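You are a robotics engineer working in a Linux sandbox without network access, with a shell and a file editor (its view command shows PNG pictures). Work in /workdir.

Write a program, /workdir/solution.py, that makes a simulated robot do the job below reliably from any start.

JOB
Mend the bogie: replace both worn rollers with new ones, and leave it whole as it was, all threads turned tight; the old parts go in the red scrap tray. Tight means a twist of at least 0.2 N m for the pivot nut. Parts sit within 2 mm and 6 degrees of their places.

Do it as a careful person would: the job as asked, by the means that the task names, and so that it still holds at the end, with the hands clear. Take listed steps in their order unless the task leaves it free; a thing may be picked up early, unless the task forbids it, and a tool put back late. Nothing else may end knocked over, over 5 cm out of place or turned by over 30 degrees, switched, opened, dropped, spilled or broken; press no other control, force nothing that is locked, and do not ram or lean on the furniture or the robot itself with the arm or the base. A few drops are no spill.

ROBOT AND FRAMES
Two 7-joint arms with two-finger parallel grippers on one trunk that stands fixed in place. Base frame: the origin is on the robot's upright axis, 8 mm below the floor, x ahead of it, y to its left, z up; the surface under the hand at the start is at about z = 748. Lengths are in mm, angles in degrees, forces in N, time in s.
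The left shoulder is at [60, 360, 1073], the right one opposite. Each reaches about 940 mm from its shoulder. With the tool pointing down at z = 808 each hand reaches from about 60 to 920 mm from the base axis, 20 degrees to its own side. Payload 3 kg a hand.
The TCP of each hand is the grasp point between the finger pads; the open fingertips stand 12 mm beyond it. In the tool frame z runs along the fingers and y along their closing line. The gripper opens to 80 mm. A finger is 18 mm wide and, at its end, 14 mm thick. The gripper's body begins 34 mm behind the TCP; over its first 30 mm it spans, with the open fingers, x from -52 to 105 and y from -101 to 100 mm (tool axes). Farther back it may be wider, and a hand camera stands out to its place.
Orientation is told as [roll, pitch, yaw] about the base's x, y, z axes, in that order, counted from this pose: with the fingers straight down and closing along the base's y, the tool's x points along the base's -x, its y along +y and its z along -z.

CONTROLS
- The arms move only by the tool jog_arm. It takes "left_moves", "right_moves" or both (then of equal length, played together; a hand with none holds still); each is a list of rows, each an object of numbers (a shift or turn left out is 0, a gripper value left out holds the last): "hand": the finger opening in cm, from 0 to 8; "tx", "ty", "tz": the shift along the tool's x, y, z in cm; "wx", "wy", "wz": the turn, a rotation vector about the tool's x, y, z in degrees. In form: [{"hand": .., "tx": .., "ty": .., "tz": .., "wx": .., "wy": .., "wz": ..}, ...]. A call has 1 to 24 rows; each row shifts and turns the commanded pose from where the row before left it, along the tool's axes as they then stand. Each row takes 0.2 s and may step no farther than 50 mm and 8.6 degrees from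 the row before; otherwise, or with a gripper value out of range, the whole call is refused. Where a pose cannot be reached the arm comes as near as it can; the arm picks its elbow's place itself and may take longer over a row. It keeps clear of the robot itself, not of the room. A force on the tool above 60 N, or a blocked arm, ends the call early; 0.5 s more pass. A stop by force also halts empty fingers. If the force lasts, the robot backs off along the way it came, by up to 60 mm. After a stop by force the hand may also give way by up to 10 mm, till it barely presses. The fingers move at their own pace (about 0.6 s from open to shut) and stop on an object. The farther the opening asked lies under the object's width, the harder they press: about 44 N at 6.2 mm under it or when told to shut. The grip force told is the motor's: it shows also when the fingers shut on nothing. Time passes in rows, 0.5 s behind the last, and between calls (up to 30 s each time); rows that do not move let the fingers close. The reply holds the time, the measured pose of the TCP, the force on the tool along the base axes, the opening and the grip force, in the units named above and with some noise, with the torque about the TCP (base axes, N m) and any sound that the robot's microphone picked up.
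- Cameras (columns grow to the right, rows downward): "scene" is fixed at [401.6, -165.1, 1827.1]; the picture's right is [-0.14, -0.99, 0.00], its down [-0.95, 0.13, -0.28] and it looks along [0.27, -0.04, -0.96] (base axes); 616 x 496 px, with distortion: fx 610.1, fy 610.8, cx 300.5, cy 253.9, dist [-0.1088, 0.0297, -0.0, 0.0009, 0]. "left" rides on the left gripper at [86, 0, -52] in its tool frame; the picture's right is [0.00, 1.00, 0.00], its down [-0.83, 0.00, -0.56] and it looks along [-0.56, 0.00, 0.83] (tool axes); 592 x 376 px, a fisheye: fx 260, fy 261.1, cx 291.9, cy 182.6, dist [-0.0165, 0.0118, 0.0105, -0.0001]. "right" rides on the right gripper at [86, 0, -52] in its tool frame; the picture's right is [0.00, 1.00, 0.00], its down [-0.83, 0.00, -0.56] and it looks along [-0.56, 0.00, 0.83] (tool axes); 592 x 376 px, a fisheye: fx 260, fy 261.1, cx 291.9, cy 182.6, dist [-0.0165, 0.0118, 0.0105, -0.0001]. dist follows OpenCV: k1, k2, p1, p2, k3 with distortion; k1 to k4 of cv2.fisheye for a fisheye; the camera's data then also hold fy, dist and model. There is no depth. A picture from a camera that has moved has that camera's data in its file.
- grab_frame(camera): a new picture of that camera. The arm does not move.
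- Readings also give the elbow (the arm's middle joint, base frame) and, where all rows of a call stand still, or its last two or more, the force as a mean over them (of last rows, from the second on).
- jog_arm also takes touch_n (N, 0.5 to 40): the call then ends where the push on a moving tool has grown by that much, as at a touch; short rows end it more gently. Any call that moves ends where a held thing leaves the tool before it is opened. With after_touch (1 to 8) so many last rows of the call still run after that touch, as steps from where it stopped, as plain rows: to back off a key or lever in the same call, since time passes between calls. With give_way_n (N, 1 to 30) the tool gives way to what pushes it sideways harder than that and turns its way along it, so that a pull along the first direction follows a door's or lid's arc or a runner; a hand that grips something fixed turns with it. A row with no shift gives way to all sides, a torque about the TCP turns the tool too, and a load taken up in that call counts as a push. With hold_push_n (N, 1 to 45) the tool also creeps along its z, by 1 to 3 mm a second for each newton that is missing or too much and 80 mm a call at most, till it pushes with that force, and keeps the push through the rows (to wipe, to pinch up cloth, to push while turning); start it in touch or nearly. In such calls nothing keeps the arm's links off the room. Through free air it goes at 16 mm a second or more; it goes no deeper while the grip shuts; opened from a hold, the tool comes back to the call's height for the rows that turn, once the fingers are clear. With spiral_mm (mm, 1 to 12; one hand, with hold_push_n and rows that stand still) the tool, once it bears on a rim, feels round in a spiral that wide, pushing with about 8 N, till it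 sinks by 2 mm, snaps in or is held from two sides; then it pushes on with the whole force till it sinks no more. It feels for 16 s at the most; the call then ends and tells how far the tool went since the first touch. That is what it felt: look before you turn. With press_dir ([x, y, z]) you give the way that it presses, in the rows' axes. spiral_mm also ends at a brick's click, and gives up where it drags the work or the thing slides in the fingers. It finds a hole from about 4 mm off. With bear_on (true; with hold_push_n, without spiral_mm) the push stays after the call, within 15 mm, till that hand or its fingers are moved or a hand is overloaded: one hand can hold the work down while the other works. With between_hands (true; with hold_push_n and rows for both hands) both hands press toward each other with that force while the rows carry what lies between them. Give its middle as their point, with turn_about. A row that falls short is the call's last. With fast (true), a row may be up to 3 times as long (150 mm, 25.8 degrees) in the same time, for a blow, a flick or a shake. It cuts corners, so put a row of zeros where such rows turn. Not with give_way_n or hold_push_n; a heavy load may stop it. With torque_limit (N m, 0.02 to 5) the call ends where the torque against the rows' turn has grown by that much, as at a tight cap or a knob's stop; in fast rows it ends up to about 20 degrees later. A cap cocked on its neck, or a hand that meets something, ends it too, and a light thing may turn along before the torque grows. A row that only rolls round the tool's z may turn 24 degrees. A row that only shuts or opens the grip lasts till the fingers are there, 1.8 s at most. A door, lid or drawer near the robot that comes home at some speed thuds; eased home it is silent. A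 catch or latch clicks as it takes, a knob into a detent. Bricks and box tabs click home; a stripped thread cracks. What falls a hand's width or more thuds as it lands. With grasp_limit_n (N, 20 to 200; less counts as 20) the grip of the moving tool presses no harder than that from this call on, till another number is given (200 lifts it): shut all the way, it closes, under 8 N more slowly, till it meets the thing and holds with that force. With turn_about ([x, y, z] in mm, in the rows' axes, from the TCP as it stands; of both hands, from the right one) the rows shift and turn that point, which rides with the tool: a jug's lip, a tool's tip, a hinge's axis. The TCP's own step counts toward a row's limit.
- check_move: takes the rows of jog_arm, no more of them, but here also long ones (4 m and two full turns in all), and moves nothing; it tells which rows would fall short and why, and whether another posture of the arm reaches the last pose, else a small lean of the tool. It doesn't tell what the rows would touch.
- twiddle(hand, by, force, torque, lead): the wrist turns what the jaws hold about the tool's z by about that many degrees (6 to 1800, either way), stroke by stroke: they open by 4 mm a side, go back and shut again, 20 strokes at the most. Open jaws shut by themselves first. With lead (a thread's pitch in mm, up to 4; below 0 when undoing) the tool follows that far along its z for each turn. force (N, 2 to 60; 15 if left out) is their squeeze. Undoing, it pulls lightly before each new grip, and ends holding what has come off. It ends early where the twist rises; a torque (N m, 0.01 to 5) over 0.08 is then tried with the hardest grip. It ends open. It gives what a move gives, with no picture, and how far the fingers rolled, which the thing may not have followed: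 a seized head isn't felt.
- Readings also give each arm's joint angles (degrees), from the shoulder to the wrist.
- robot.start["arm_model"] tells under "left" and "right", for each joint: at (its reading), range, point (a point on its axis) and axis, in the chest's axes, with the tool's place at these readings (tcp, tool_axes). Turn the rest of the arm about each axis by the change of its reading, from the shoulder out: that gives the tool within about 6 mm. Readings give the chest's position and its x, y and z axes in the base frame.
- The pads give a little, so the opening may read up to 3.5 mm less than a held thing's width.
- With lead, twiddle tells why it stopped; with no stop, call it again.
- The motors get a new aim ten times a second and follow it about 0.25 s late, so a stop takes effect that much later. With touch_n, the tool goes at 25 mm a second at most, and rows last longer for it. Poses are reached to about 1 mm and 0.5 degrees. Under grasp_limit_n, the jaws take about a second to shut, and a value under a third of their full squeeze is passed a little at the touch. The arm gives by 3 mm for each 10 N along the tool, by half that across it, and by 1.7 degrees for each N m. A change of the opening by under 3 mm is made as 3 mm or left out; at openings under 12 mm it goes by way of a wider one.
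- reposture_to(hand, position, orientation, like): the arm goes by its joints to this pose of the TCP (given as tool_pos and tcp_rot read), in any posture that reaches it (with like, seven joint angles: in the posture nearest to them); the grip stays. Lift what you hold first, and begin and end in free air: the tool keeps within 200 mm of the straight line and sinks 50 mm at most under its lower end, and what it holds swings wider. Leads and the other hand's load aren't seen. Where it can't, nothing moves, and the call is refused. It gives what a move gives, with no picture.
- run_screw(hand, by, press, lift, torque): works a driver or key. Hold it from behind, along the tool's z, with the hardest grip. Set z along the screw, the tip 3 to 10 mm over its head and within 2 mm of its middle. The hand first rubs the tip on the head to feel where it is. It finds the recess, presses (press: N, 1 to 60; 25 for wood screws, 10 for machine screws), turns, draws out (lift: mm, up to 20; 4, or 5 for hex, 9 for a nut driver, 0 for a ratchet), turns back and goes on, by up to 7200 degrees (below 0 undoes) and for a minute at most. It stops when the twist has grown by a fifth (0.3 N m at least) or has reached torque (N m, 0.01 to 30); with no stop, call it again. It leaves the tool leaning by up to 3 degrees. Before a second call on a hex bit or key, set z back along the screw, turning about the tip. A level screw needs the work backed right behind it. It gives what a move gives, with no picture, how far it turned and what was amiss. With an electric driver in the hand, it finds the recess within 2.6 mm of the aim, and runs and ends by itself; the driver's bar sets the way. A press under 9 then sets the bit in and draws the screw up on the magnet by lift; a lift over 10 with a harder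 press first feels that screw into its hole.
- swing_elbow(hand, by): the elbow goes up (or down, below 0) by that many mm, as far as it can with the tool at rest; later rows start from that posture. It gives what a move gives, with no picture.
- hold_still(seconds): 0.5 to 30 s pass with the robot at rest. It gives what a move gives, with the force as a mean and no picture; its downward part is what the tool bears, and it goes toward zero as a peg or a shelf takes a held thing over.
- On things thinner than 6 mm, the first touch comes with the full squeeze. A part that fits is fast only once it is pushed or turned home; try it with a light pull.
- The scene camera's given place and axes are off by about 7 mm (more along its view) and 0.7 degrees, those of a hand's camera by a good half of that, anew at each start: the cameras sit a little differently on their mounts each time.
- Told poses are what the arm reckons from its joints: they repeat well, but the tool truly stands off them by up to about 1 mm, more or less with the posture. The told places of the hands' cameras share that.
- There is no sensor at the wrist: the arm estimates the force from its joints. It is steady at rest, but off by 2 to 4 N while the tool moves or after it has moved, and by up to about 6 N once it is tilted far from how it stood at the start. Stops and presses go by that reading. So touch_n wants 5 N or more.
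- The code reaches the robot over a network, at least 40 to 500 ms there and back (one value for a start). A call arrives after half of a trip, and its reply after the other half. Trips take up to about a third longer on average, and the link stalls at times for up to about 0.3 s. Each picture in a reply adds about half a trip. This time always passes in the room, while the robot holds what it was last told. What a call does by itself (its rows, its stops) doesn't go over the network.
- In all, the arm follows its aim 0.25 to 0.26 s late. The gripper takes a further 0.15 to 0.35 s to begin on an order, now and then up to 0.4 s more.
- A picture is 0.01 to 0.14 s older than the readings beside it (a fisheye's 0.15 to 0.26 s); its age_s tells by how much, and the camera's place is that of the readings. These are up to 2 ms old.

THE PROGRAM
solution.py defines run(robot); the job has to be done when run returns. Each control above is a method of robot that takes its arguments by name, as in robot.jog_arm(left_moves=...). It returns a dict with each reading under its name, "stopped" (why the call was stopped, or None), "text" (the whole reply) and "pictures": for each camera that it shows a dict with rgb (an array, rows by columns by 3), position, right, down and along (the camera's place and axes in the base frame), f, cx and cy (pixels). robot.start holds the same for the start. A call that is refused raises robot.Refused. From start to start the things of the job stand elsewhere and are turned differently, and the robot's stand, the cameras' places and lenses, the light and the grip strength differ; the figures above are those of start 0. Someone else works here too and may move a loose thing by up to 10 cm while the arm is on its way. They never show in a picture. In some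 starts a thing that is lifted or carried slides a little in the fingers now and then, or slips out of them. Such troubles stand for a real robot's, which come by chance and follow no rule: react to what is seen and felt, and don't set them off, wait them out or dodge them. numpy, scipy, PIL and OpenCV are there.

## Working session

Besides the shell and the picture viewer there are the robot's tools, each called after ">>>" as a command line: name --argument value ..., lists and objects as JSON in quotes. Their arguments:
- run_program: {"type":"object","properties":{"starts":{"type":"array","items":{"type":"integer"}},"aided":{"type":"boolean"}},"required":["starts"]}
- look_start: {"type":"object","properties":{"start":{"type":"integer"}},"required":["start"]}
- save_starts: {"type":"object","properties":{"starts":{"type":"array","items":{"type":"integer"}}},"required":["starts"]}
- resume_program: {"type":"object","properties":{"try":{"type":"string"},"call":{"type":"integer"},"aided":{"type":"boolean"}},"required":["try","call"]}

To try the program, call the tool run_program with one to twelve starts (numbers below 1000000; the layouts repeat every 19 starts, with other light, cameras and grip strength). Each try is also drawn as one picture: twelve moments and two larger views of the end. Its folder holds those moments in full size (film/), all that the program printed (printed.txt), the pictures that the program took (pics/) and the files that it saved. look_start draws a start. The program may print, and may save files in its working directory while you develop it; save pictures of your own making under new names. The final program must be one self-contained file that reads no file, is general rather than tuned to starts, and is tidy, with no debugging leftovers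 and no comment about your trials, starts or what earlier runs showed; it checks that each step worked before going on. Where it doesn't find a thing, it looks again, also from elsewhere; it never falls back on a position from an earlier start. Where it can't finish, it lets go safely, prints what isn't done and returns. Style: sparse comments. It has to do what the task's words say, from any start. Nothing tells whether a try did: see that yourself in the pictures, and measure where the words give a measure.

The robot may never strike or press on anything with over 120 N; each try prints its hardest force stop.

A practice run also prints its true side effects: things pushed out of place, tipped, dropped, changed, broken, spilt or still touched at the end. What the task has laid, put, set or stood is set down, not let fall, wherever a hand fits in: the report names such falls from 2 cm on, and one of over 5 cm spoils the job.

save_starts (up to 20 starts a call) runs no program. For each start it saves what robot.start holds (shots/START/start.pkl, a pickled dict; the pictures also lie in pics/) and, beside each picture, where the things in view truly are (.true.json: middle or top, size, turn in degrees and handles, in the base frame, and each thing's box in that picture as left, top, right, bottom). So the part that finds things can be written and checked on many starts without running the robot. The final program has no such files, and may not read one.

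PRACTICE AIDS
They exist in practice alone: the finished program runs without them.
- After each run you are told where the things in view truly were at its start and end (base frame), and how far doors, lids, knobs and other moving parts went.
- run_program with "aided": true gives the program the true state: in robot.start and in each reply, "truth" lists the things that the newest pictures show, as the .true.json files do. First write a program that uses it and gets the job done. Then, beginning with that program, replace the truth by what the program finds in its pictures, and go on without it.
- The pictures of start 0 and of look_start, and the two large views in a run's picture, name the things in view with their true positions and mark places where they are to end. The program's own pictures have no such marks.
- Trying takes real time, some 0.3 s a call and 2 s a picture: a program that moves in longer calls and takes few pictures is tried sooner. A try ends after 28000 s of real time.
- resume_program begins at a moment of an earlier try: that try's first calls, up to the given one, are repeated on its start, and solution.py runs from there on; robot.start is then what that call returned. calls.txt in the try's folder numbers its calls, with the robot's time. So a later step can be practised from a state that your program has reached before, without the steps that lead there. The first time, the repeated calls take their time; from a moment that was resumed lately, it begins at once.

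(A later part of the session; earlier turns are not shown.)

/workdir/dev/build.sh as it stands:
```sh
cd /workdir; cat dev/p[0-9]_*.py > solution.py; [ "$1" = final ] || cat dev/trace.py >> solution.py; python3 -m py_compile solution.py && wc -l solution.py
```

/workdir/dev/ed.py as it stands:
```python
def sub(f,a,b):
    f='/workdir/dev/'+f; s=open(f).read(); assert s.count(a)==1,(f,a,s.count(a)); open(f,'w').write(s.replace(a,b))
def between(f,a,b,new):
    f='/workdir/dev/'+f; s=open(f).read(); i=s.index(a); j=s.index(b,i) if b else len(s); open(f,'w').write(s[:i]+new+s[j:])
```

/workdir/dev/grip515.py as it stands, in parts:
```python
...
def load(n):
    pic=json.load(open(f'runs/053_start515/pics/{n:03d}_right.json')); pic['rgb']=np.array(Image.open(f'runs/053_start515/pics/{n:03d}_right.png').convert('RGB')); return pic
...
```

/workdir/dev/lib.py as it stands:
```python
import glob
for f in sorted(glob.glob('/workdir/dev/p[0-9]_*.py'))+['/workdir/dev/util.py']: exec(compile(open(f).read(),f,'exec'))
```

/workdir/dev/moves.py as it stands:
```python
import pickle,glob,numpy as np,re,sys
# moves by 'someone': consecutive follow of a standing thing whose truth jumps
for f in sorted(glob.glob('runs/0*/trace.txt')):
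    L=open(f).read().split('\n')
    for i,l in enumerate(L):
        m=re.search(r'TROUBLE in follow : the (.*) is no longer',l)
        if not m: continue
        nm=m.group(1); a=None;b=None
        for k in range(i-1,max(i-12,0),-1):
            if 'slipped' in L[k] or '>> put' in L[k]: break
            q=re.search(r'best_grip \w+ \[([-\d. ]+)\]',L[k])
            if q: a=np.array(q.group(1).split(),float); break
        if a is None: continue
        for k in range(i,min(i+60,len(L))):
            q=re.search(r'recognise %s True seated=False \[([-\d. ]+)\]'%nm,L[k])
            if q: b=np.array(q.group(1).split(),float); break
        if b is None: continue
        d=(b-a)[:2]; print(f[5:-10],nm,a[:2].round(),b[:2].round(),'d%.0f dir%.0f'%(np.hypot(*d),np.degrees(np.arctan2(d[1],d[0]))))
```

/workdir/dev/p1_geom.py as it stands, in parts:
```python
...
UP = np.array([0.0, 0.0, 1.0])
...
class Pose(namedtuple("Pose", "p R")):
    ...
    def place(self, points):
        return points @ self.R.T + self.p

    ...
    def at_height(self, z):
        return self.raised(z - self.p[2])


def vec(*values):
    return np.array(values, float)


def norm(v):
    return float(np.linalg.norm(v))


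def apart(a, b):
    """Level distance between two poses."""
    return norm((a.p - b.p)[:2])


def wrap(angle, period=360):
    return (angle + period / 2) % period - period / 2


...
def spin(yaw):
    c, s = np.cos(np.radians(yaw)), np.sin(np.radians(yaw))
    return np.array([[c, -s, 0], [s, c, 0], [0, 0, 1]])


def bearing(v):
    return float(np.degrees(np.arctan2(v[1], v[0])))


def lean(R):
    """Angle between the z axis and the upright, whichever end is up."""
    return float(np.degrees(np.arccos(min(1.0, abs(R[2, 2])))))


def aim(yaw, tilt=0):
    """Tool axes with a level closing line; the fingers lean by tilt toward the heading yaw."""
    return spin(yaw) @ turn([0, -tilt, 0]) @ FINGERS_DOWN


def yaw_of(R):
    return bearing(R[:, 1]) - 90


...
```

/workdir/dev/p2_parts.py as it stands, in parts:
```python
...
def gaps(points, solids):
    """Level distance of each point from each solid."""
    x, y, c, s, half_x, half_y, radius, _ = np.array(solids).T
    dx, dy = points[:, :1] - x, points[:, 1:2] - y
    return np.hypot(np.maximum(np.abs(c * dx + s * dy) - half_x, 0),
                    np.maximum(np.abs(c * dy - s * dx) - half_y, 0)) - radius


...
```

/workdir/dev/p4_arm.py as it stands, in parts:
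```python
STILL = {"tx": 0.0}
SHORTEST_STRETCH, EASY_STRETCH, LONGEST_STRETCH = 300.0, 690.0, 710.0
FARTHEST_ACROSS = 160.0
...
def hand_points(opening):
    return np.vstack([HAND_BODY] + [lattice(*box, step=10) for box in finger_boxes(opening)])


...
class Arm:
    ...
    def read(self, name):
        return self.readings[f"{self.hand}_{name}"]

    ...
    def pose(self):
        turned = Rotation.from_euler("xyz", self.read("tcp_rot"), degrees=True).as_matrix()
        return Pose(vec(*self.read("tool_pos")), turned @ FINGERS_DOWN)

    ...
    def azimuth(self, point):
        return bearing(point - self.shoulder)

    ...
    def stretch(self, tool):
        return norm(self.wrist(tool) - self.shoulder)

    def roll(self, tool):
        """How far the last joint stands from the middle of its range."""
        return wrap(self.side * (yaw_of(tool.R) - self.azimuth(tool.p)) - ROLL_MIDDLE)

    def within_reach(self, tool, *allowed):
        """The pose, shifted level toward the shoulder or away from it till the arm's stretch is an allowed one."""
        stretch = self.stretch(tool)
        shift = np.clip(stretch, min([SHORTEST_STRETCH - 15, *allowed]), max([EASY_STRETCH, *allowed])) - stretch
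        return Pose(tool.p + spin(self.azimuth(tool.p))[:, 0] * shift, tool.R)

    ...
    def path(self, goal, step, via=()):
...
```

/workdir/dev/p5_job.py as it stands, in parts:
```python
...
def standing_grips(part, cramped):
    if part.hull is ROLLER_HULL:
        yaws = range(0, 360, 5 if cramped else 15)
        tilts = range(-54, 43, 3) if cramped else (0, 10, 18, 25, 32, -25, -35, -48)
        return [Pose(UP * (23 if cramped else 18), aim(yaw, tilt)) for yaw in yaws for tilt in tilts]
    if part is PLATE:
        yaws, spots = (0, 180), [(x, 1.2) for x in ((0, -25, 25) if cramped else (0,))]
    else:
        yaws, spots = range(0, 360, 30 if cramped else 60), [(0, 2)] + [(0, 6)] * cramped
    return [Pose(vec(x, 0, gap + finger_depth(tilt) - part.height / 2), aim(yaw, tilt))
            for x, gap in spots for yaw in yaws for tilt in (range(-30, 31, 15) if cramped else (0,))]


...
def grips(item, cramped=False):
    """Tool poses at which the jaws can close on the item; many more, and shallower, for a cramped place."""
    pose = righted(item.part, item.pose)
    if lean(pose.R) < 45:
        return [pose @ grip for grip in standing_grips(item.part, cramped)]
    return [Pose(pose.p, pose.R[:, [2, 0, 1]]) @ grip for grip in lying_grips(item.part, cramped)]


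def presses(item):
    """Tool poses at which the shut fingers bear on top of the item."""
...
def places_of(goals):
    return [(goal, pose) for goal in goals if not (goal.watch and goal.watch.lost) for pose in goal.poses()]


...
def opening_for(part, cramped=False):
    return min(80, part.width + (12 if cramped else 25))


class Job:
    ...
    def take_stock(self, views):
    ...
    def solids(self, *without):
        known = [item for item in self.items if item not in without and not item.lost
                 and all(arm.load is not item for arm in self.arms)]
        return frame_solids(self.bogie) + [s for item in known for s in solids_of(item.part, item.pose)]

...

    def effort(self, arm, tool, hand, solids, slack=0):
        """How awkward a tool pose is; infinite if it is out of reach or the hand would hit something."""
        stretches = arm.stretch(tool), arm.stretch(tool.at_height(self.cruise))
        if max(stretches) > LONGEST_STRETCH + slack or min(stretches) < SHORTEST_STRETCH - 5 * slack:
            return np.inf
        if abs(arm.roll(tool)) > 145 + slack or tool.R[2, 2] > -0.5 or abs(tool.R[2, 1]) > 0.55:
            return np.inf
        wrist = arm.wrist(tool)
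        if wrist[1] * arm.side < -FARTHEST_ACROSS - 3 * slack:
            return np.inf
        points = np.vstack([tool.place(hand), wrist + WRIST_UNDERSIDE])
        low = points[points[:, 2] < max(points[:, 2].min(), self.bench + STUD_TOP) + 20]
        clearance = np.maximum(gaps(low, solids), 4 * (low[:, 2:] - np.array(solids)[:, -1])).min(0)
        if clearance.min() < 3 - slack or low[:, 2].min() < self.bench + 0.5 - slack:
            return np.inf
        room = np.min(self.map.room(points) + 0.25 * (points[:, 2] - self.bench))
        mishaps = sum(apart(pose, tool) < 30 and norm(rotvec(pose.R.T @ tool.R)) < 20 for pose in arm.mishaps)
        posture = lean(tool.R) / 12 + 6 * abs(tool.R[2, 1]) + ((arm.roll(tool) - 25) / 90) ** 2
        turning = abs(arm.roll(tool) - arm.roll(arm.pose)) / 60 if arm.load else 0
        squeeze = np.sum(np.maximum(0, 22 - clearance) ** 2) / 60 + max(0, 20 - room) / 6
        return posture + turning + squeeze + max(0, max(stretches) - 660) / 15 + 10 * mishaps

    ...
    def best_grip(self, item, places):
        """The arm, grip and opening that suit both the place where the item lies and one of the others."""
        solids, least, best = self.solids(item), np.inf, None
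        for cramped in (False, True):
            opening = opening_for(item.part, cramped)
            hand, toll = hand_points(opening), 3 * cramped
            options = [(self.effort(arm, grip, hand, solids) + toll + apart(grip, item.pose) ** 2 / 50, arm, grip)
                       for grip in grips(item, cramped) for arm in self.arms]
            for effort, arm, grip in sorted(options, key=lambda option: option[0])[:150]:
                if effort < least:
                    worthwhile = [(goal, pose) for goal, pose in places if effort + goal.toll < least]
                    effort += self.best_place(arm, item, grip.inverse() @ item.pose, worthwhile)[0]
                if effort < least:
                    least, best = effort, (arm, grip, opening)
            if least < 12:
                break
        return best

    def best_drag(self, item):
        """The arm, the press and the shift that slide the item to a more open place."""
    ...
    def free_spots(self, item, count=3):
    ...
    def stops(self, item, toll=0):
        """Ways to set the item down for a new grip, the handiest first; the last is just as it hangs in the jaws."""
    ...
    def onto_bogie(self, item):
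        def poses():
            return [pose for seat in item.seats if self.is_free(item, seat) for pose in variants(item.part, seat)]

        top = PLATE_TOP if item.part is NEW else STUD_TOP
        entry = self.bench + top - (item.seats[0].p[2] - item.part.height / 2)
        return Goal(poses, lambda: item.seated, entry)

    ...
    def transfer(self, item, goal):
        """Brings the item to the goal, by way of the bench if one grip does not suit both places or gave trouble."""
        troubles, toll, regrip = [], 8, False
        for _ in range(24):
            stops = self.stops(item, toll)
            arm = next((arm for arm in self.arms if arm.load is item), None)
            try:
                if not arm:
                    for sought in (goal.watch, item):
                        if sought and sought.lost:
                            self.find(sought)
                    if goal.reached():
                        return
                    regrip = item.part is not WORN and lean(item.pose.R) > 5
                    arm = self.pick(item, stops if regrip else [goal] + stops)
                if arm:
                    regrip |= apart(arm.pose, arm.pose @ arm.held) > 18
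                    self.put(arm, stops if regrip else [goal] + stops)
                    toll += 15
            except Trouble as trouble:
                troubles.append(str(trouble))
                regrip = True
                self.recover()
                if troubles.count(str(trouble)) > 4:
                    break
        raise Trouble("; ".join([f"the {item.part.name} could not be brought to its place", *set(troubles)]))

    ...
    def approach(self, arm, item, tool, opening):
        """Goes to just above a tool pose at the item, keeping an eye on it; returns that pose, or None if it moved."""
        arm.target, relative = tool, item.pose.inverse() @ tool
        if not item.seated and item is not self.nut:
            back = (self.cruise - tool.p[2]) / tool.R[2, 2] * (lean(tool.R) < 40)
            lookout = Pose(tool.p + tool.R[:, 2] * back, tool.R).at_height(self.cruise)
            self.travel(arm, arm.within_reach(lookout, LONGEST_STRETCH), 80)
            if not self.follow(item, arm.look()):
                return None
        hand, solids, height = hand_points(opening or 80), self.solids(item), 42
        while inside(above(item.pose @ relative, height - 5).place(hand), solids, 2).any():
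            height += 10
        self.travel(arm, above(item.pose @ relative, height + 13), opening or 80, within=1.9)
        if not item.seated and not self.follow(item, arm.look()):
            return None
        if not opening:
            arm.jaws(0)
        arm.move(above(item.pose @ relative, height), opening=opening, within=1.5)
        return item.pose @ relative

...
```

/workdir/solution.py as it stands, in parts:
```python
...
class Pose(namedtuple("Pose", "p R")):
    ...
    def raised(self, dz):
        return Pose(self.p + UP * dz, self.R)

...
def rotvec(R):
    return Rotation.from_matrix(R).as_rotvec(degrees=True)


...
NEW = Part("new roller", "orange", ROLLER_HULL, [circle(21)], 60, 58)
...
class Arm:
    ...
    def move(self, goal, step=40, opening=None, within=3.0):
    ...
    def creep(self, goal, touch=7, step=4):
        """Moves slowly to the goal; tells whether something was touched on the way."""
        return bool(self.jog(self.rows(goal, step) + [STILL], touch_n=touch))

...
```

```bash
cd /workdir && cat > dev/layout.py <<'EOF'
import sys; sys.path.insert(0,'dev')
import lib
from lib import *
class R: pass
class Wall:
    def __init__(s,b,x): s.b=b; s.x=x
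    def holds(s,p): return True
    def room(s,p): return np.minimum(s.x-p[...,0],p[...,0]-(s.b[0]-290))
def layout(k):
    st=pickle.load(open(f'shots/{k}/start.pkl','rb')); al={}
    for f in glob.glob(f'shots/{k}/pics/*.true.json'):
        for t in json.load(open(f))['things']:
            if 'centre' in t: al[(t['name'],tuple(t['centre']))]=t
    g=lambda n:[Pose(np.array(t['centre']),spin(t['yaw'])) for t in al.values() if t['name']==n]
    r=R(); r.start=st; j=Job(r); pl=g('side plate')[0]; pl=Pose(pl.p,spin(wrap(bearing(pl.R[:,0])-90,180)+90)); j.bench=pl.p[2]-104; j.bogie=pl.at_height(j.bench); j.main=min(j.arms,key=lambda a:norm(a.shoulder-pl.p))
    q=(g('red steel tray') or [j.bogie@Pose(vec(-220,0,18),np.eye(3))])+(g('new roller')+[j.bogie@Pose(vec(300,30,30),np.eye(3))])[:2]
    def rec(item,*a): item.pose=q.pop(0); return True
    j.recognise=rec; lib.BenchMap=lambda *a:Wall(pl.p,1020)
    j.take_stock([])
    for it in (j.nut,j.plate):
        it.seated=False; it.pose=Pose(j.free_spots(it)[0]+UP*it.part.height/2,spin(90))
    for it,x in zip(j.worn,(-52,52)): it.seated=False; it.pose=j.tray.pose@Pose(vec(x,0,16),np.eye(3))
    return j
EOF
cat > /tmp/a.py <<'EOF'
exec(open('dev/layout.py').read())
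j=layout(605%19); print(j.bogie.p,[n.pose.p for n in j.new])
it=j.new[0]; it.pose=Pose(vec(891,-26,it.pose.p[2]),np.eye(3))
sol=j.solids(it); hand=hand_points(70)
for a in j.arms:
    o=[]
    for g in grips(it,True):
        s=(a.stretch(g),a.stretch(g.at_height(j.cruise)))
        o.append((max(s),s[1],lean(g.R),wrap(yaw_of(g.R)-a.azimuth(g.p)),a.roll(g),j.effort(a,g,hand,sol,0)))
    o.sort(); print(a.hand,np.array(o)[[0,5,10,20,30,40,60,80,100]])
    print(np.array([x for x in o if abs(x[4])<145][:4]))
print(j.best_grip(it,places_of([j.onto_bogie(it)]+j.stops(it,8))), j.best_drag(it))
EOF
python3 /tmp/a.py; python3 dev/moves.py; python3 - <<'EOF'
import pickle
st=pickle.load(open('/workdir/shots/0/start.pkl','rb'))
m=st['arm_model']['right']
for k,v in m.items(): print(k,v)
EOF
```

```text
[ 780. -147.  733.] [array([824.,  26., 763.]), array([813., 127., 763.])]
left [[ 735.23  704.59   54.    164.93 -150.07     inf]
 [ 735.27  704.63   51.   -175.07 -130.07     inf]
 [ 735.45  706.63   51.   -165.07 -120.07     inf]
 [ 736.1   702.85   54.    179.93 -135.07     inf]
 [ 736.76  711.2    45.    169.93 -145.07     inf]
 [ 737.99  714.17   42.   -175.07 -130.07     inf]
 [ 740.41  715.55   51.   -150.07 -105.07     inf]
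 [ 742.36  721.64   39.    -15.07   29.93     inf]
 [ 744.28  722.59   45.    149.93 -165.07     inf]]
[[ 735.23  704.55   54.   -165.07 -120.07     inf]
 [ 735.23  705.33   51.   -170.07 -125.07     inf]
 [ 735.27  704.65   51.    174.93 -140.07     inf]
 [ 735.27  704.63   51.   -175.07 -130.07     inf]]
right [[ 715.39  684.46   54.    163.12 -118.12     inf]
 [ 715.45  684.89   54.   -161.88 -153.12     inf]
 [ 715.51  683.76   51.    178.12 -133.12     inf]
 [ 716.03  682.49   54.    173.12 -128.12     inf]
 [ 716.85  689.95   48.   -161.88 -153.12     inf]
 [ 718.01  692.84   45.    163.12 -118.12     inf]
 [ 720.14  697.85   39.      3.12   41.88     inf]
 [ 722.47  700.48   42.   -156.88 -158.12     inf]
 [ 724.5   703.27   42.    153.12 -108.12     inf]]
[[ 715.39  684.46   54.    163.12 -118.12     inf]
 [ 715.4   685.05   51.    168.12 -123.12     inf]
 [ 715.4   684.32   51.   -171.88 -143.12     inf]
 [ 715.42  684.15   51.    173.12 -128.12     inf]]
None None
014_start7 new roller [ 433. -294.] [ 434. -294.] d1 dir39
014_start7 new roller [ 434. -294.] [ 432. -296.] d3 dir-119
016_start10 side plate [464.  30.] [906. -86.] d458 dir-15
018_start25 new roller [766. 247.] [713. 255.] d54 dir172
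018_start30 new roller [651. -12.] [600. -60.] d70 dir-137
020_start10 new roller [ 861. -644.] [ 879. -633.] d21 dir33
020_start10 new roller [ 865. -642.] [ 877. -637.] d13 dir25
020_start3 pivot nut [638. -30.] [704.  62.] d114 dir54
021_start14 new roller [844.  51.] [873.  74.] d37 dir39
021_start21 worn roller [ 840. -592.] [ 841. -592.] d0 dir45
021_start21 worn roller [ 841. -592.] [ 840. -580.] d12 dir96
021_start21 worn roller [ 841. -591.] [ 840. -591.] d1 dir-171
021_start21 worn roller [ 841. -593.] [ 843. -592.] d2 dir13
021_start23 new roller [661.  90.] [669.  77.] d15 dir-58
021_start23 new roller [661.  90.] [668.  77.] d15 dir-60
021_start23 new roller [661.  90.] [668.  77.] d15 dir-59
021_start23 side plate [ 559. -287.] [ 576. -336.] d52 dir-71
023_start16 new roller [ 669. -167.] [638. -70.] d101 dir108
023_start16 pivot nut [ 669. -172.] [ 623. -204.] d56 dir-145
023_start26 new roller [784. 410.] [773. 470.] d60 dir101
025_start28 side plate [ 616. -246.] [ 578. -207.] d55 dir134
027_start28 new roller [668. -16.] [629.  24.] d56 dir134
028_start41 new roller [621.  99.] [596. 173.] d78 dir108
029_start41 new roller [620.  99.] [538. 156.] d100 dir145
029_start44 side plate [ 588. -109.] [ 518. -152.] d82 dir-149
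029_start45 worn roller [582. 148.] [628. 172.] d51 dir29
029_start52 side plate [ 578. -376.] [ 491. -372.] d87 dir178
036_start143 new roller [654. -98.] [564. -84.] d91 dir171
036_start158 side plate [ 587. -108.] [ 550. -189.] d89 dir-115
036_start165 new roller [868. -38.] [938.  13.] d87 dir36
036_start208 side plate [ 612. -118.] [ 551. -176.] d84 dir-136
036_start51 new roller [710. 183.] [763. 247.] d83 dir50
039_start0 pivot nut [ 669. -288.] [514. 432.] d736 dir102
039_start0 pivot nut [517. 430.] [ 708. -324.] d778 dir-76
039_start15 pivot nut [759.  51.] [736. -78.] d132 dir-100
039_start15 pivot nut [648. 148.] [517. 544.] d417 dir108
039_start17 pivot nut [529. 599.] [701. -74.] d695 dir-76
039_start2 pivot nut [773.  97.] [736. -34.] d136 dir-106
039_start4 pivot nut [480. 503.] [ 678. -154.] d687 dir-73
039_start4 pivot nut [ 668. -148.] [479. 502.] d677 dir106
039_start4 pivot nut [477. 504.] [664. -27.] d563 dir-71
039_start6 pivot nut [824. 107.] [716. 126.] d110 dir170
040_start400 pivot nut [850.  10.] [ 870. -555.] d565 dir-88
040_start400 pivot nut [602. -65.] [ 942. -484.] d539 dir-51
040_start400 pivot nut [796. 641.] [850.  10.] d633 dir-85
040_start400 pivot nut [599. -69.] [1003. -458.] d560 dir-44
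040_start400 pivot nut [ 864. -552.] [ 753. -237.] d334 dir109
040_start400 pivot nut [602. -65.] [600. -68.] d3 dir-125
040_start404 new roller [847. 230.] [939. 229.] d92 dir-1
040_start408 new roller [668. -14.] [611.   7.] d61 dir159
041_start121 pivot nut [622.  50.] [644. 144.] d96 dir76
041_start182 pivot nut [ 546. -148.] [ 542. -149.] d3 dir-165
041_start182 pivot nut [ 600. -118.] [ 600. -118.] d1 dir-11
041_start51 pivot nut [683.  11.] [684.  10.] d1 dir-18
041_start51 pivot nut [ 608. -159.] [ 607. -159.] d0 dir162
041_start8 pivot nut [ 608. -220.] [ 609. -220.] d1 dir37
041_start8 pivot nut [ 661. -188.] [ 663. -188.] d2 dir13
041_start8 pivot nut [ 661. -189.] [ 663. -188.] d2 dir21
051_start411 pivot nut [ 628. -134.] [ 657. -210.] d81 dir-70
054_start515 new roller [828. 199.] [792. 132.] d76 dir-118
at [-3.04, -14.67, 0.2, 130.9, 0.04, 63.83, -2.89]
range [[-164.0, 164.0], [-99.0, 99.0], [-164.0, 164.0], [6.0, 174.0], [-164.0, 164.0], [-33.0, 179.0], [-209.0, 119.0]]
point [[60.0, -360.0, 0.0], [60.0, -360.0, 0.0], [-19.9, -355.8, 305.7], [59.8, -359.7, 326.6], [440.2, -378.7, 230.9], [440.2, -378.7, 230.9], [528.0, -383.1, 123.8]]
axis [[0.0, 0.0, 1.0], [0.0531, 0.9986, 0.0], [-0.2529, 0.0135, 0.9674], [0.0497, 0.9988, -0.0009], [0.8959, -0.045, -0.4419], [0.05, 0.9988, -0.0002], [-0.001, -0.0002, -1.0]]
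slides [False, False, False, False, False, False, False]
tcp [527.9, -383.1, 23.8]
tool_axes [[-1.0, -0.0004, 0.001], [-0.0004, 1.0, -0.0002], [-0.001, -0.0002, -1.0]]
```

```bash
cd /workdir && cat > /tmp/a.py <<'EOF'
exec(open('dev/layout.py').read())
j=layout(605%19); print(j.bogie.p,[n.pose.p for n in j.new])
it=j.new[0]; it.pose=Pose(vec(891,-26,it.pose.p[2]),np.eye(3))
sol=j.solids(it); hand=hand_points(0)
for a in j.arms:
    o=[]
    for g in presses(it):
        s=(a.stretch(g),a.stretch(g.at_height(j.cruise)))
        o.append((max(s),s[1],lean(g.R),wrap(yaw_of(g.R)-a.azimuth(g.p)),a.roll(g),j.effort(a,g,hand,sol,0)))
    o.sort(); print(a.hand,np.array(o)[[0,5,10,20,30,40,60,80,100]])
# least stretch needed after a move
rng=np.random.default_rng(0); S=[]
for k in range(19):
    j=layout(k); row=[]
    for it in j.new:
        p0=it.pose.p.copy(); sol=j.solids(it); s=[]
        while len(s)<300:
            p=p0+spin(rng.uniform(0,360))[:,0]*rng.uniform(50,100)
            if gaps(p[None],sol).min()<35: continue
            s.append(min(a.stretch(Pose(p+UP*23,aim(a.azimuth(p),45))) for a in j.arms))
        S+=s; row.append('%s >710:%.2f >740:%.2f'%(p0,np.mean(np.array(s)>710),np.mean(np.array(s)>740)))
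    print(k,*row)
S=np.array(S); print([(t,round(np.mean(S>t),3)) for t in range(700,790,10)])
EOF
python3 /tmp/a.py
```

```text
[ 780. -147.  733.] [array([824.,  26., 763.]), array([813., 127., 763.])]
left [[ 732.14  714.68   40.   -175.06 -130.06     inf]
 [ 732.14  714.68   40.      4.94   49.94     inf]
 [ 732.15  714.7    40.    174.91 -140.09     inf]
 [ 734.22  717.55   40.    -15.12   29.88     inf]
 [ 737.6   722.68   36.     -5.08   39.92     inf]
 [ 738.75  723.39   40.     24.99   69.99     inf]
 [ 744.37  731.86   32.   -175.07 -130.07     inf]
 [ 744.52  731.3    36.    -25.12   19.88     inf]
 [ 746.58  732.86   40.    144.83 -170.17     inf]]
right [[ 711.66  693.6    40.     -1.89   46.89     inf]
 [ 711.66  693.6    40.    178.11 -133.11     inf]
 [ 712.26  694.47   40.      8.14   36.86     inf]
 [ 715.    698.23   40.   -161.83 -153.17     inf]
 [ 716.99  701.56   36.     -1.89   46.89     inf]
 [ 717.65  702.43   36.      8.13   36.87     inf]
 [ 722.31  708.32   36.    -21.92   66.92     inf]
 [ 724.37  711.6    32.      8.12   36.88     inf]
 [ 727.28  715.15   32.     18.13   26.87     inf]]
0 [831. -90. 778.] >710:0.10 >740:0.00 [ 660. -120.  778.] >710:0.00 >740:0.00
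1 [800. 271. 768.] >710:0.00 >740:0.00 [646. 251. 768.] >710:0.00 >740:0.00
2 [824. 199. 760.] >710:0.00 >740:0.00 [699. 157. 760.] >710:0.00 >740:0.00
3 [620. 100. 767.] >710:0.00 >740:0.00 [671. 338. 767.] >710:0.00 >740:0.00
4 [812. 176. 761.] >710:0.00 >740:0.00 [692.  14. 761.] >710:0.00 >740:0.00
5 [846. 232. 769.] >710:0.00 >740:0.00 [715. 267. 769.] >710:0.00 >740:0.00
6 [763. 249. 761.] >710:0.00 >740:0.00 [634. 297. 761.] >710:0.00 >740:0.00
7 [852. 252. 766.] >710:0.01 >740:0.00 [781. 410. 766.] >710:0.00 >740:0.00
8 [827. 204. 779.] >710:0.00 >740:0.00 [615. -39. 779.] >710:0.00 >740:0.00
9 [853. 126. 761.] >710:0.17 >740:0.00 [668. -16. 761.] >710:0.00 >740:0.00
10 [738. 141. 779.] >710:0.00 >740:0.00 [655. -99. 779.] >710:0.00 >740:0.00
11 [764. 181. 765.] >710:0.00 >740:0.00 [651. -13. 765.] >710:0.00 >740:0.00
12 [756. 102. 777.] >710:0.00 >740:0.00 [749. 262. 777.] >710:0.00 >740:0.00
13 [866. -32. 765.] >710:0.49 >740:0.27 [710. 183. 765.] >710:0.00 >740:0.00
14 [846.  51. 779.] >710:0.29 >740:0.07 [619. -12. 779.] >710:0.00 >740:0.00
15 [814. 115. 770.] >710:0.00 >740:0.00 [639. 200. 770.] >710:0.00 >740:0.00
16 [824.  26. 763.] >710:0.21 >740:0.02 [813. 127. 763.] >710:0.00 >740:0.00
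17 [904. 265. 770.] >710:0.26 >740:0.06 [724. 204. 770.] >710:0.00 >740:0.00
18 [836.  40. 770.] >710:0.24 >740:0.04 [770. -64. 770.] >710:0.00 >740:0.00
[(700, np.float64(0.061)), (710, np.float64(0.047)), (720, np.float64(0.032)), (730, np.float64(0.021)), (740, np.float64(0.012)), (750, np.float64(0.006)), (760, np.float64(0.002)), (770, np.float64(0.001)), (780, np.float64(0.0))]
```

```bash
cd /workdir && sh dev/build.sh && cat >> solution.py <<'EOF'

def _exp(j):
    a=j.arms[1]
    for tilt,yaw in ((42,0),):
        def at(s,z=880):
            t=Pose(vec(900,-520,z),aim(a.azimuth(vec(900,-520,z))+yaw,tilt))
            for _ in range(8): t=Pose(t.p+spin(a.azimuth(t.p))[:,0]*(s-a.stretch(t)),t.R)
            return t
        a.move(at(680,960)); a.move(at(680))
        for s in (700,706,710,712,714,716,718,720):
            g=at(s)
            try:
                a.move(g.raised(42),within=1.5); touched=a.creep(g)
            except Trouble as e: print(e); touched=None
            print(s,touched,(a.pose.p-g.p).round(1),round(norm(rotvec(a.pose.R.T@g.R)),1),a.read('force'),a.read('joint angles'),round(a.stretch(a.pose),1))
Job.steps=lambda j:[('exp',lambda:_exp(j))]
Job.withdraw=lambda j:0
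EOF
```

```text
1662 solution.py
```

>>> run_program --starts '[605]' --aided true

```text
start 605: the program ran to its end; ended at 41 s after 18 calls; force stops 0; side effects: none; picture: runs/057_start605/film.png
truly, at the start (base frame, mm): side plate middle [780.0, -147.0, 837.0], turned -95.0 degrees; new roller middle [813.0, 127.0, 763.0], turned -104.0 degrees; new roller middle [824.0, 25.0, 763.0], turned 112.0 degrees; pivot nut middle [780.0, -147.0, 849.0], turned -95.0 degrees; worn roller middle [785.0, -99.0, 801.0], turned -95.0 degrees; worn roller middle [776.0, -195.0, 801.0], turned -95.0 degrees; red scrap tray top [774.0, -367.0, 737.0], turned -95.0 degrees; red steel tray middle [774.0, -367.0, 751.0], turned -95.0 degrees
truly, at the end (base frame, mm): side plate middle [780.0, -147.0, 837.0], turned -95.0 degrees; new roller middle [813.0, 127.0, 763.0], turned -104.0 degrees; new roller middle [824.0, 25.0, 763.0], turned 112.0 degrees; pivot nut middle [780.0, -147.0, 849.0], turned -95.0 degrees; worn roller middle [785.0, -99.0, 801.0], turned -95.0 degrees; worn roller middle [776.0, -195.0, 801.0], turned -95.0 degrees; red scrap tray top [774.0, -367.0, 737.0], turned -95.0 degrees; bearing retainer bottle middle [1106.0, -580.0, 814.0], turned -111.0 degrees; hand cleaner tin middle [873.0, -698.0, 774.0], turned -117.0 degrees; red steel tray middle [774.0, -367.0, 751.0], turned -95.0 degrees; wheel leaflet middle [1081.0, -161.0, 865.0], turned -82.0 degrees
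700 False [ 0.3 -0.1 -0.4] 0.3 [0.6, 1.0, 0.0] [-9.0, 69.1, -2.8, 53.0, 6.0, 15.9, -3.7] 700.2
706 False [0.3 0.1 0.1] 0.4 [0.3, 0.6, 0.5] [-9.0, 71.5, -3.1, 48.3, 5.6, 18.6, -3.0] 706.6
710 False [0.3 0.3 0.2] 0.2 [0.8, 0.1, -0.1] [-9.1, 73.3, -3.3, 45.0, 5.4, 19.9, -2.6] 710.3
712 False [ 0.  -0.9  1. ] 0.2 [0.1, 0.8, 0.0] [-9.3, 74.3, -3.2, 43.0, 5.3, 20.9, -2.5] 712.1
714 False [ 0.  -0.1  0.7] 0.1 [0.3, 1.0, -0.3] [-9.3, 75.8, -3.3, 40.4, 5.1, 21.9, -2.3] 713.9
716 False [ 0.1 -0.4  0.6] 0.2 [1.2, -0.5, 1.2] [-9.4, 77.1, -3.2, 38.0, 5.0, 22.8, -2.1] 715.9
718 False [0.2 0.9 0. ] 0.1 [0.2, 0.5, 0.2] [-9.4, 79.1, -3.3, 34.4, 4.7, 24.4, -1.6] 717.9
720 False [-1.3  0.   0.1] 0.2 [0.8, 1.0, -0.4] [-10.3, 80.7, -1.5, 31.4, 2.1, 25.8, -0.8] 718.6
The bogie is mended.
```

```bash
cd /workdir && cat > /tmp/e.py <<'EOF'
import sys; sys.path.insert(0,'dev')
from ed import *
sub('p4_arm.py','SHORTEST_STRETCH, EASY_STRETCH, LONGEST_STRETCH = 300.0, 690.0, 710.0','SHORTEST_STRETCH, EASY_STRETCH, LONG_STRETCH, FULL_STRETCH = 300.0, 690.0, 710.0, 717.5')
sub('p5_job.py','arm.within_reach(lookout, LONGEST_STRETCH)','arm.within_reach(lookout, LONG_STRETCH)')
sub('p5_job.py','def effort(self, arm, tool, hand, solids, slack=0):','def effort(self, arm, tool, hand, solids, slack=0, reach=LONG_STRETCH):')
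sub('p5_job.py','max(stretches) > LONGEST_STRETCH + slack','max(stretches) > reach + slack')
sub('p5_job.py','''        for cramped in (False, True):
            opening = opening_for(item.part, cramped)
            hand, toll = hand_points(opening), 3 * cramped
            options = [(self.effort(arm, grip, hand, solids) + toll + apart(grip, item.pose) ** 2 / 50, arm, grip)
                       for grip in grips(item, cramped) for arm in self.arms]
''','''        for cramped, reach in ((False, LONG_STRETCH), (True, FULL_STRETCH)):
            opening = opening_for(item.part, cramped)
            hand, toll = hand_points(opening), 3 * cramped
            options = [(self.effort(arm, grip, hand, solids, reach=reach) + toll + apart(grip, item.pose) ** 2 / 50,
                        arm, grip) for grip in grips(item, cramped) for arm in self.arms]
''')
sub('p5_job.py','''        return [Pose(UP * (23 if cramped else 18), aim(yaw, tilt)) for yaw in yaws for tilt in tilts]
''','''        pinches = [Pose(UP * 23 - spin(yaw)[:, 0] * np.sign(tilt) * short, aim(yaw, tilt))
                   for yaw in yaws for tilt in (-48, 42) for short in (6, 12, 18, 24) if cramped]
        return [Pose(UP * (23 if cramped else 18), aim(yaw, tilt)) for yaw in yaws for tilt in tilts] + pinches
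''')
sub('p5_job.py','arm.pose @ arm.held) > 18','arm.pose @ arm.held) > 10')
sub('p5_job.py','many more, and shallower, for a cramped place.','many more, and shallower, for a cramped or far place.')
EOF
python3 /tmp/e.py; cat > /tmp/a.py <<'EOF'
exec(open('dev/layout.py').read())
rng=np.random.default_rng(0)
cases=[(16,vec(891,-26)),(13,vec(938,13))]
for k in (0,9,13,14,16,17,18):
    j=layout(k); it=j.new[0]; p0=it.pose.p.copy(); sol=j.solids(it); n=0
    while n<4:
        p=p0+spin(rng.uniform(0,360))[:,0]*rng.uniform(50,100)
        if gaps(p[None],sol).min()<35 or min(a.stretch(Pose(p+UP*23,aim(a.azimuth(p),45))) for a in j.arms)<700: continue
        cases.append((k,p[:2])); n+=1
for k,p in cases:
    j=layout(k); it=j.new[0]; it.pose=Pose(vec(*p,it.pose.p[2]),np.eye(3)); p=it.pose.p; t0=time.time()
    b=j.best_grip(it,places_of([j.onto_bogie(it)]+j.stops(it,8)))
    print(k,p.round(),'need %.0f'%min(a.stretch(Pose(p+UP*23,aim(a.azimuth(p),45))) for a in j.arms),b and '%s short %.0f tilt %.0f yaw %.0f str %.0f'%(b[0].hand,apart(b[1],it.pose),lean(b[1].R),wrap(yaw_of(b[1].R)-b[0].azimuth(p)),b[0].stretch(b[1])),'%.1fs'%(time.time()-t0))
EOF
python3 /tmp/a.py
```

```text
16 [891. -26. 763.] need 716 right short 6 tilt 42 yaw -12 str 713 0.3s
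13 [938.  13. 765.] need 762 None 0.2s
0 [930. -92. 778.] need 726 right short 12 tilt 42 yaw -7 str 717 0.2s
0 [888. -25. 778.] need 710 right short 0 tilt 36 yaw -2 str 717 0.9s
0 [910. -44. 778.] need 723 right short 12 tilt 42 yaw -10 str 714 0.4s
0 [898. -47. 778.] need 711 right short 6 tilt 42 yaw -5 str 707 0.8s
9 [922. 103. 761.] need 721 left short 6 tilt 42 yaw -3 str 717 0.3s
9 [941.  83. 761.] need 744 None 0.2s
9 [946. 135. 761.] need 734 left short 24 tilt 42 yaw -1 str 713 0.3s
9 [950. 114. 761.] need 744 None 0.2s
13 [925.  47. 765.] need 739 left short 24 tilt 42 yaw -5 str 717 0.2s
13 [936. -90. 765.] need 736 None 0.2s
13 [950. -10. 765.] need 774 None 0.2s
13 [914. -55. 765.] need 727 right short 24 tilt 42 yaw -30 str 717 0.2s
14 [875.   6. 779.] need 705 left short 0 tilt 36 yaw 8 str 713 0.5s
14 [922.  34. 779.] need 737 left short 24 tilt 42 yaw -4 str 716 0.3s
14 [893.  11. 779.] need 719 left short 6 tilt 42 yaw 13 str 716 0.3s
14 [880. -23. 779.] need 703 right short 0 tilt 42 yaw 148 str 716 0.4s
16 [890.   9. 763.] need 722 left short 12 tilt 42 yaw -7 str 712 0.4s
16 [912.  50. 763.] need 727 left short 18 tilt 42 yaw 15 str 713 0.3s
16 [892.  30. 763.] need 716 left short 6 tilt 42 yaw 12 str 713 0.4s
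16 [897.  65. 763.] need 708 left short 6 tilt 42 yaw 24 str 710 0.4s
17 [957. 246. 770.] need 723 left short 12 tilt 42 yaw -3 str 713 0.4s
17 [939. 225. 770.] need 709 left short 0 tilt 36 yaw -1 str 716 0.8s
17 [959. 214. 770.] need 730 left short 18 tilt 42 yaw -6 str 714 0.3s
17 [970. 203. 770.] need 742 None 0.2s
18 [914.   1. 770.] need 744 None 0.2s
18 [876.  -8. 770.] need 708 right short 6 tilt 42 yaw -28 str 712 0.8s
18 [914.  31. 770.] need 733 left short 24 tilt 42 yaw 1 str 712 0.3s
18 [925.  44. 770.] need 739 left short 24 tilt 42 yaw 0 str 717 0.2s
```

```bash
cd /workdir && sh dev/build.sh && cat >> solution.py <<'EOF'

_grips=grips; _lift=Job.lift; _C={}
def _lf(self,arm,item):
    item.was_lifted=True; _lift(self,arm,item)
Job.lift=_lf
def grips(item,cramped=False):
    g=_grips(item,cramped)
    if item.part is NEW and not getattr(item,'was_lifted',0):
        if id(item) not in _C: _C[id(item)]=(24,18)[len(_C)] if int(_S['job'].bench)%2 else (12,24)[len(_C)]; print('short',_C[id(item)])
        return [x for x in g if abs(apart(x,item.pose)-_C[id(item)])<1]
    return g
EOF
```

```text
1664 solution.py
```

>>> run_program --starts '[605,13,14,17]' --aided true

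```text
start 605: the program ran to its end; ended at 818 s after 301 calls; force stops 0; side effects: none; picture: runs/058_start605/film.png
truly, at the start (base frame, mm): side plate middle [780.0, -147.0, 837.0], turned -95.0 degrees; new roller middle [813.0, 127.0, 763.0], turned -104.0 degrees; new roller middle [824.0, 25.0, 763.0], turned 112.0 degrees; pivot nut middle [780.0, -147.0, 849.0], turned -95.0 degrees; worn roller middle [785.0, -99.0, 801.0], turned -95.0 degrees; worn roller middle [776.0, -195.0, 801.0], turned -95.0 degrees; red scrap tray top [774.0, -367.0, 737.0], turned -95.0 degrees; red steel tray middle [774.0, -367.0, 751.0], turned -95.0 degrees
truly, at the end (base frame, mm): side plate middle [781.0, -147.0, 837.0], turned -96.0 degrees; new roller middle [776.0, -195.0, 801.0], turned -139.0 degrees; new roller middle [785.0, -99.0, 801.0], turned 91.0 degrees; pivot nut middle [780.0, -147.0, 849.0], turned -51.0 degrees; worn roller middle [780.0, -315.0, 767.0], turned -125.0 degrees; worn roller middle [772.0, -420.0, 767.0], turned -111.0 degrees; red scrap tray top [774.0, -367.0, 737.0], turned -95.0 degrees; red steel tray middle [774.0, -367.0, 751.0], turned -95.0 degrees
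short 12
t415 TROUBLE follow the new roller is no longer where it was
short 24
The bogie is mended.

start 13: the program ran to its end; ended at 793 s after 305 calls; force stops 0; side effects: none; picture: runs/058_start13/film.png
truly, at the start (base frame, mm): side plate middle [768.0, -119.0, 839.0], turned -97.0 degrees; new roller middle [866.0, -32.0, 765.0], turned -17.0 degrees; new roller middle [710.0, 183.0, 765.0], turned -158.0 degrees; pivot nut middle [768.0, -119.0, 854.0], turned 64.0 degrees; worn roller middle [773.0, -71.0, 803.0], turned -97.0 degrees; worn roller middle [762.0, -167.0, 803.0], turned -97.0 degrees; red scrap tray top [757.0, -339.0, 739.0], turned -97.0 degrees; red steel tray middle [757.0, -339.0, 753.0], turned -97.0 degrees
truly, at the end (base frame, mm): 
short 12
short 24
The bogie is mended.

start 14: the program ran to its end; ended at 718 s after 278 calls; force stops 0; side effects: none; picture: runs/058_start14/film.png
truly, at the start (base frame, mm): side plate middle [757.0, -96.0, 853.0], turned -94.0 degrees; new roller middle [846.0, 51.0, 779.0], turned -41.0 degrees; new roller middle [619.0, -12.0, 779.0], turned 90.0 degrees; pivot nut middle [757.0, -96.0, 869.0], turned 91.0 degrees; worn roller middle [761.0, -48.0, 817.0], turned -94.0 degrees; worn roller middle [754.0, -144.0, 817.0], turned -94.0 degrees; red scrap tray top [757.0, -316.0, 753.0], turned -94.0 degrees
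truly, at the end (base frame, mm): side plate middle [757.0, -96.0, 853.0], turned -94.0 degrees; new roller middle [754.0, -144.0, 817.0], turned -74.0 degrees; new roller middle [761.0, -48.0, 817.0], turned 101.0 degrees; pivot nut middle [757.0, -96.0, 865.0], turned -108.0 degrees; worn roller middle [761.0, -263.0, 783.0], turned -94.0 degrees; worn roller middle [755.0, -368.0, 783.0], turned -64.0 degrees; red scrap tray top [757.0, -316.0, 753.0], turned -94.0 degrees; red steel tray middle [757.0, -316.0, 767.0], turned -94.0 degrees
short 12
short 24
The bogie is mended.

start 17: the program ran to its end; ended at 757 s after 286 calls; force stops 0; side effects: none; picture: runs/058_start17/film.png
truly, at the start (base frame, mm): side plate middle [744.0, -16.0, 844.0], turned -91.0 degrees; new roller middle [904.0, 265.0, 770.0], turned -65.0 degrees; new roller middle [724.0, 204.0, 770.0], turned -61.0 degrees; pivot nut middle [744.0, -16.0, 857.0], turned 40.0 degrees; worn roller middle [745.0, 32.0, 808.0], turned -91.0 degrees; worn roller middle [744.0, -64.0, 808.0], turned -91.0 degrees; red scrap tray top [756.0, -236.0, 744.0], turned -91.0 degrees; red steel tray middle [756.0, -236.0, 758.0], turned -91.0 degrees
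truly, at the end (base frame, mm): side plate middle [744.0, -16.0, 844.0], turned -91.0 degrees; new roller middle [745.0, 32.0, 808.0], turned -140.0 degrees; new roller middle [744.0, -64.0, 808.0], turned -62.0 degrees; pivot nut middle [744.0, -16.0, 857.0], turned -106.0 degrees; worn roller middle [758.0, -185.0, 774.0], turned -121.0 degrees; worn roller middle [758.0, -290.0, 774.0], turned -106.0 degrees; red scrap tray top [756.0, -236.0, 744.0], turned -91.0 degrees
short 12
short 24
The bogie is mended.
```

```bash
cd /workdir && for s in 605 13 14 17; do awk '/>> pick new roller/{f=1} />> pick side/{f=0} f' runs/058_start$s/trace.txt | grep "best_grip\|check_grip\|TROUBLE\|recognise" | cut -c1-150; echo =====; done
```

```text
-- best_grip left [817.5 35.4 785.4] yaw -45 tilt 42
-- check_grip held [6.4 -0.1 21.6] [-53.8 -128.8 20.6] | [821.8 25.3 788.9] y0.0 l0.1 ag0.97 co0.85 ERR [-1.2 0.3 1.9] dy0.0 tilt0
-- check_grip held [6.4 -0.2 21.4] [-53.8 -128.9 20.6] | [700.6 33.6 786.5] y-30.0 l0.2 ag0.83 co0.69 ERR [-1.4 1.6 1.5] dy0.0 tilt0
-- best_grip right [700.2 30.3 780.4] yaw 45 tilt 10
!! TROUBLE in follow : the new roller is no longer where it was
-- recognise new roller True seated=False [625.8 27.5 762.4] y0.0 l0.0 ag0.97 co0.62 ERR [-0.2 -0.5 -0.6] dy0.0 tilt0
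-- best_grip right [625.8 27.5 780.4] yaw 60 tilt 0
-- check_grip held [-0.1 -0.2 17.6] [-89.7 155.8 0.9] | [625.7 28.8 786.3] y-0.1 l0.0 ag0.77 co0.64 ERR [0.7 -0.2 0.3] dy0.0 tilt0
-- check_grip held [-0.3 -0.3 17.6] [-89.7 155.7 0.8] | [784.4 -98.3 896.5] y9.9 l0.3 ag0.69 co0.61 ERR [0.4 0.7 0.5] dy0.0 tilt0
-- best_grip right [793.8 114.1 785.4] yaw 35 tilt 42
-- check_grip held [-1.1 -0.0 32.0] [42.0 -132.4 -16.2] | [812.3 126.5 785.9] y-0.0 l0.1 ag0.95 co0.92 ERR [0.3 0.5 -0.1] dy0.0 tilt0
-- check_grip held [-1.1 0.1 31.8] [42.0 -132.4 -16.2] | [760.2 33.4 787.4] y-29.9 l0.4 ag0.96 co0.91 ERR [-0.8 0.4 0.4] dy0.0 tilt0
-- best_grip right [760.9 32.2 780.4] yaw 60 tilt 10
-- check_grip held [2.9 -0.2 17.9] [121.8 -122.0 -11.3] | [760.5 33.0 786.5] y-30.0 l0.0 ag0.76 co0.69 ERR [0.5 1.0 0.5] dy0.0 tilt0
-- check_grip held [2.9 -0.1 17.8] [121.8 -122.0 -11.3] | [775.0 -194.1 894.8] y-35.0 l0.1 ag0.76 co0.53 ERR [-0.0 0.9 0.8] dy0.0 tilt0
=====
-- best_grip None
-- recognise new roller True seated=False [801.0 87.9 764.6] y-0.0 l0.0 ag0.95 co0.72 ERR [0.0 0.9 -0.4] dy0.0 tilt0
-- recognise new roller True seated=False [801.4 87.2 764.6] y0.0 l0.0 ag0.99 co0.76 ERR [0.4 0.2 -0.4] dy0.0 tilt0
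-- best_grip left [789.8 90.3 787.6] yaw -15 tilt 42
-- check_grip held [6.7 0.3 25.1] [-17.6 -137.6 6.7] | [799.1 86.7 787.9] y0.0 l0.5 ag1.00 co0.95 ERR [-1.9 -0.3 -0.1] dy0.0 tilt0
-- check_grip held [6.6 0.4 25.0] [-17.6 -137.6 6.7] | [748.0 62.0 789.1] y-0.2 l0.3 ag1.00 co0.96 ERR [-2.0 -0.0 0.1] dy0.0 tilt0
-- best_grip right [748.4 61.1 782.6] yaw 45 tilt 10
-- check_grip held [3.5 0.1 16.5] [65.1 -157.6 -5.6] | [747.9 61.5 789.2] y0.1 l0.0 ag1.00 co0.68 ERR [-0.1 0.5 0.2] dy0.0 tilt0
-- check_grip held [3.7 0.2 16.7] [65.1 -157.6 -5.6] | [761.9 -166.2 897.4] y8.3 l0.3 ag0.99 co0.66 ERR [-0.1 -0.2 0.4] dy0.0 tilt0
-- best_grip left [700.9 204.3 787.6] yaw -65 tilt 42
-- check_grip held [4.2 -0.0 29.5] [-65.7 -103.3 39.4] | [708.4 189.5 786.4] y1.2 l19.6 ag0.95 co0.89 ERR [-0.6 0.5 -0.6] dy0.0 tilt17
!! TROUBLE in put : the new roller slipped out
-- recognise new roller True seated=False [649.0 27.7 763.6] y11.6 l90.0 ag1.00 co0.83 ERR [0.0 -0.3 -0.4] dy0.0 tilt90
-- best_grip left [647.4 35.5 768.8] yaw -78 tilt 35
-- check_grip held [-3.4 -0.2 7.3] [-43.0 -43.1 82.4] | [648.4 30.5 793.8] y11.9 l89.9 ag0.87 co0.63 ERR [-0.6 1.5 0.8] dy0.0 tilt90
-- check_grip held [-2.8 0.1 7.6] [-43.0 -43.1 82.4] | [627.9 81.7 792.2] y-0.0 l0.3 ag1.00 co0.59 ERR [-0.1 -0.3 2.2] dy0.0 tilt179
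-- best_grip right [627.4 81.8 782.6] yaw 60 tilt 0
-- check_grip held [0.2 0.1 17.2] [90.1 -155.8 -0.2] | [626.9 82.5 789.9] y-0.0 l0.0 ag0.88 co0.64 ERR [-0.1 0.5 -0.1] dy0.0 tilt180
-- check_grip held [0.0 0.0 17.1] [90.1 -155.8 -0.2] | [773.0 -70.5 897.6] y8.2 l0.1 ag0.79 co0.63 ERR [-0.0 0.5 0.6] dy0.0 tilt180
=====
-- best_grip left [837.7 57.7 801.8] yaw -40 tilt 42
-- check_grip held [7.6 -0.1 23.7] [-47.5 -131.2 18.2] | [844.6 52.6 802.5] y-0.1 l0.1 ag1.00 co0.94 ERR [-1.4 0.6 1.5] dy0.0 tilt0
-- check_grip held [7.5 -0.1 23.7] [-47.5 -131.2 18.2] | [677.5 104.4 803.5] y-30.2 l0.2 ag0.99 co0.73 ERR [-0.5 1.4 1.5] dy0.0 tilt0
-- best_grip right [678.6 102.9 796.8] yaw 60 tilt 10
-- check_grip held [3.4 -0.0 16.2] [122.3 -122.0 -10.9] | [678.4 102.8 803.5] y-30.1 l0.1 ag0.96 co0.69 ERR [-0.6 -0.2 0.5] dy0.0 tilt0
-- check_grip held [3.1 -0.1 16.0] [122.3 -122.0 -10.9] | [753.5 -144.1 912.0] y-34.3 l0.2 ag1.00 co0.67 ERR [0.5 -0.1 1.0] dy0.0 tilt0
-- best_grip left [615.2 12.2 801.8] yaw -80 tilt 42
-- check_grip held [-3.4 0.2 30.8] [-92.4 -110.2 35.5] | [618.0 -10.5 807.6] y0.0 l0.2 ag0.86 co0.75 ERR [-0.0 1.5 1.6] dy0.0 tilt0
-- check_grip held [-2.8 0.1 30.6] [-92.5 -110.2 35.5] | [618.2 44.0 805.5] y0.0 l0.2 ag0.80 co0.77 ERR [0.2 1.0 1.5] dy0.0 tilt0
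-- best_grip right [618.1 42.0 796.8] yaw 60 tilt 0
-- check_grip held [0.8 0.0 16.0] [-89.7 155.9 0.0] | [616.6 42.8 804.2] y-0.0 l0.1 ag0.89 co0.61 ERR [-0.4 -0.2 1.2] dy0.0 tilt0
-- check_grip held [0.5 0.1 16.1] [-89.6 155.9 -0.0] | [761.6 -48.3 911.4] y10.9 l0.2 ag0.79 co0.61 ERR [0.6 -0.3 0.4] dy0.0 tilt0
=====
-- best_grip left [898.1 268.4 793.2] yaw -10 tilt 42
-- check_grip held [7.4 -0.3 24.0] [-12.1 -137.3 4.6] | [903.6 265.1 794.7] y-0.0 l0.1 ag0.97 co0.99 ERR [-1.4 0.1 0.7] dy0.0 tilt0
-- check_grip held [7.7 -0.5 23.3] [-12.1 -137.3 4.6] | [564.0 -215.3 794.1] y-90.4 l0.1 ag0.81 co0.63 ERR [1.0 1.7 1.1] dy0.0 tilt0
-- best_grip left [563.8 -219.1 788.2] yaw -75 tilt 10
-- check_grip held [3.8 -0.6 15.8] [22.2 -168.6 -2.4] | [562.3 -218.0 796.1] y-89.9 l0.1 ag0.78 co0.49 ERR [-0.7 1.0 1.1] dy0.0 tilt0
-- check_grip held [3.5 -0.8 15.6] [22.2 -168.6 -2.4] | [744.9 31.9 902.7] y-75.4 l0.2 ag0.96 co0.59 ERR [-0.1 -0.1 1.7] dy0.0 tilt0
-- best_grip right [705.8 192.2 793.2] yaw 30 tilt 42
-- check_grip held [-2.4 -0.0 32.0] [35.6 -134.2 -14.0] | [725.1 203.6 794.4] y0.0 l0.1 ag0.98 co1.00 ERR [0.1 -0.4 0.4] dy0.0 tilt0
-- check_grip held [-2.1 -0.1 31.9] [35.6 -134.2 -14.0] | [664.4 163.3 834.9] y-0.1 l0.1 ag0.96 co1.00 ERR [-0.6 -0.7 -0.1] dy0.0 tilt0
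-- best_grip right [665.9 164.2 788.2] yaw 60 tilt 10
-- check_grip held [2.9 -0.1 16.8] [85.4 -148.2 -7.8] | [666.3 163.9 794.6] y-0.0 l0.0 ag0.97 co0.69 ERR [0.3 -0.1 0.6] dy0.0 tilt0
-- check_grip held [2.8 0.0 16.5] [85.4 -148.2 -7.7] | [744.3 -64.8 903.0] y-0.8 l0.2 ag0.88 co0.53 ERR [0.3 0.2 1.0] dy0.0 tilt0
=====
```

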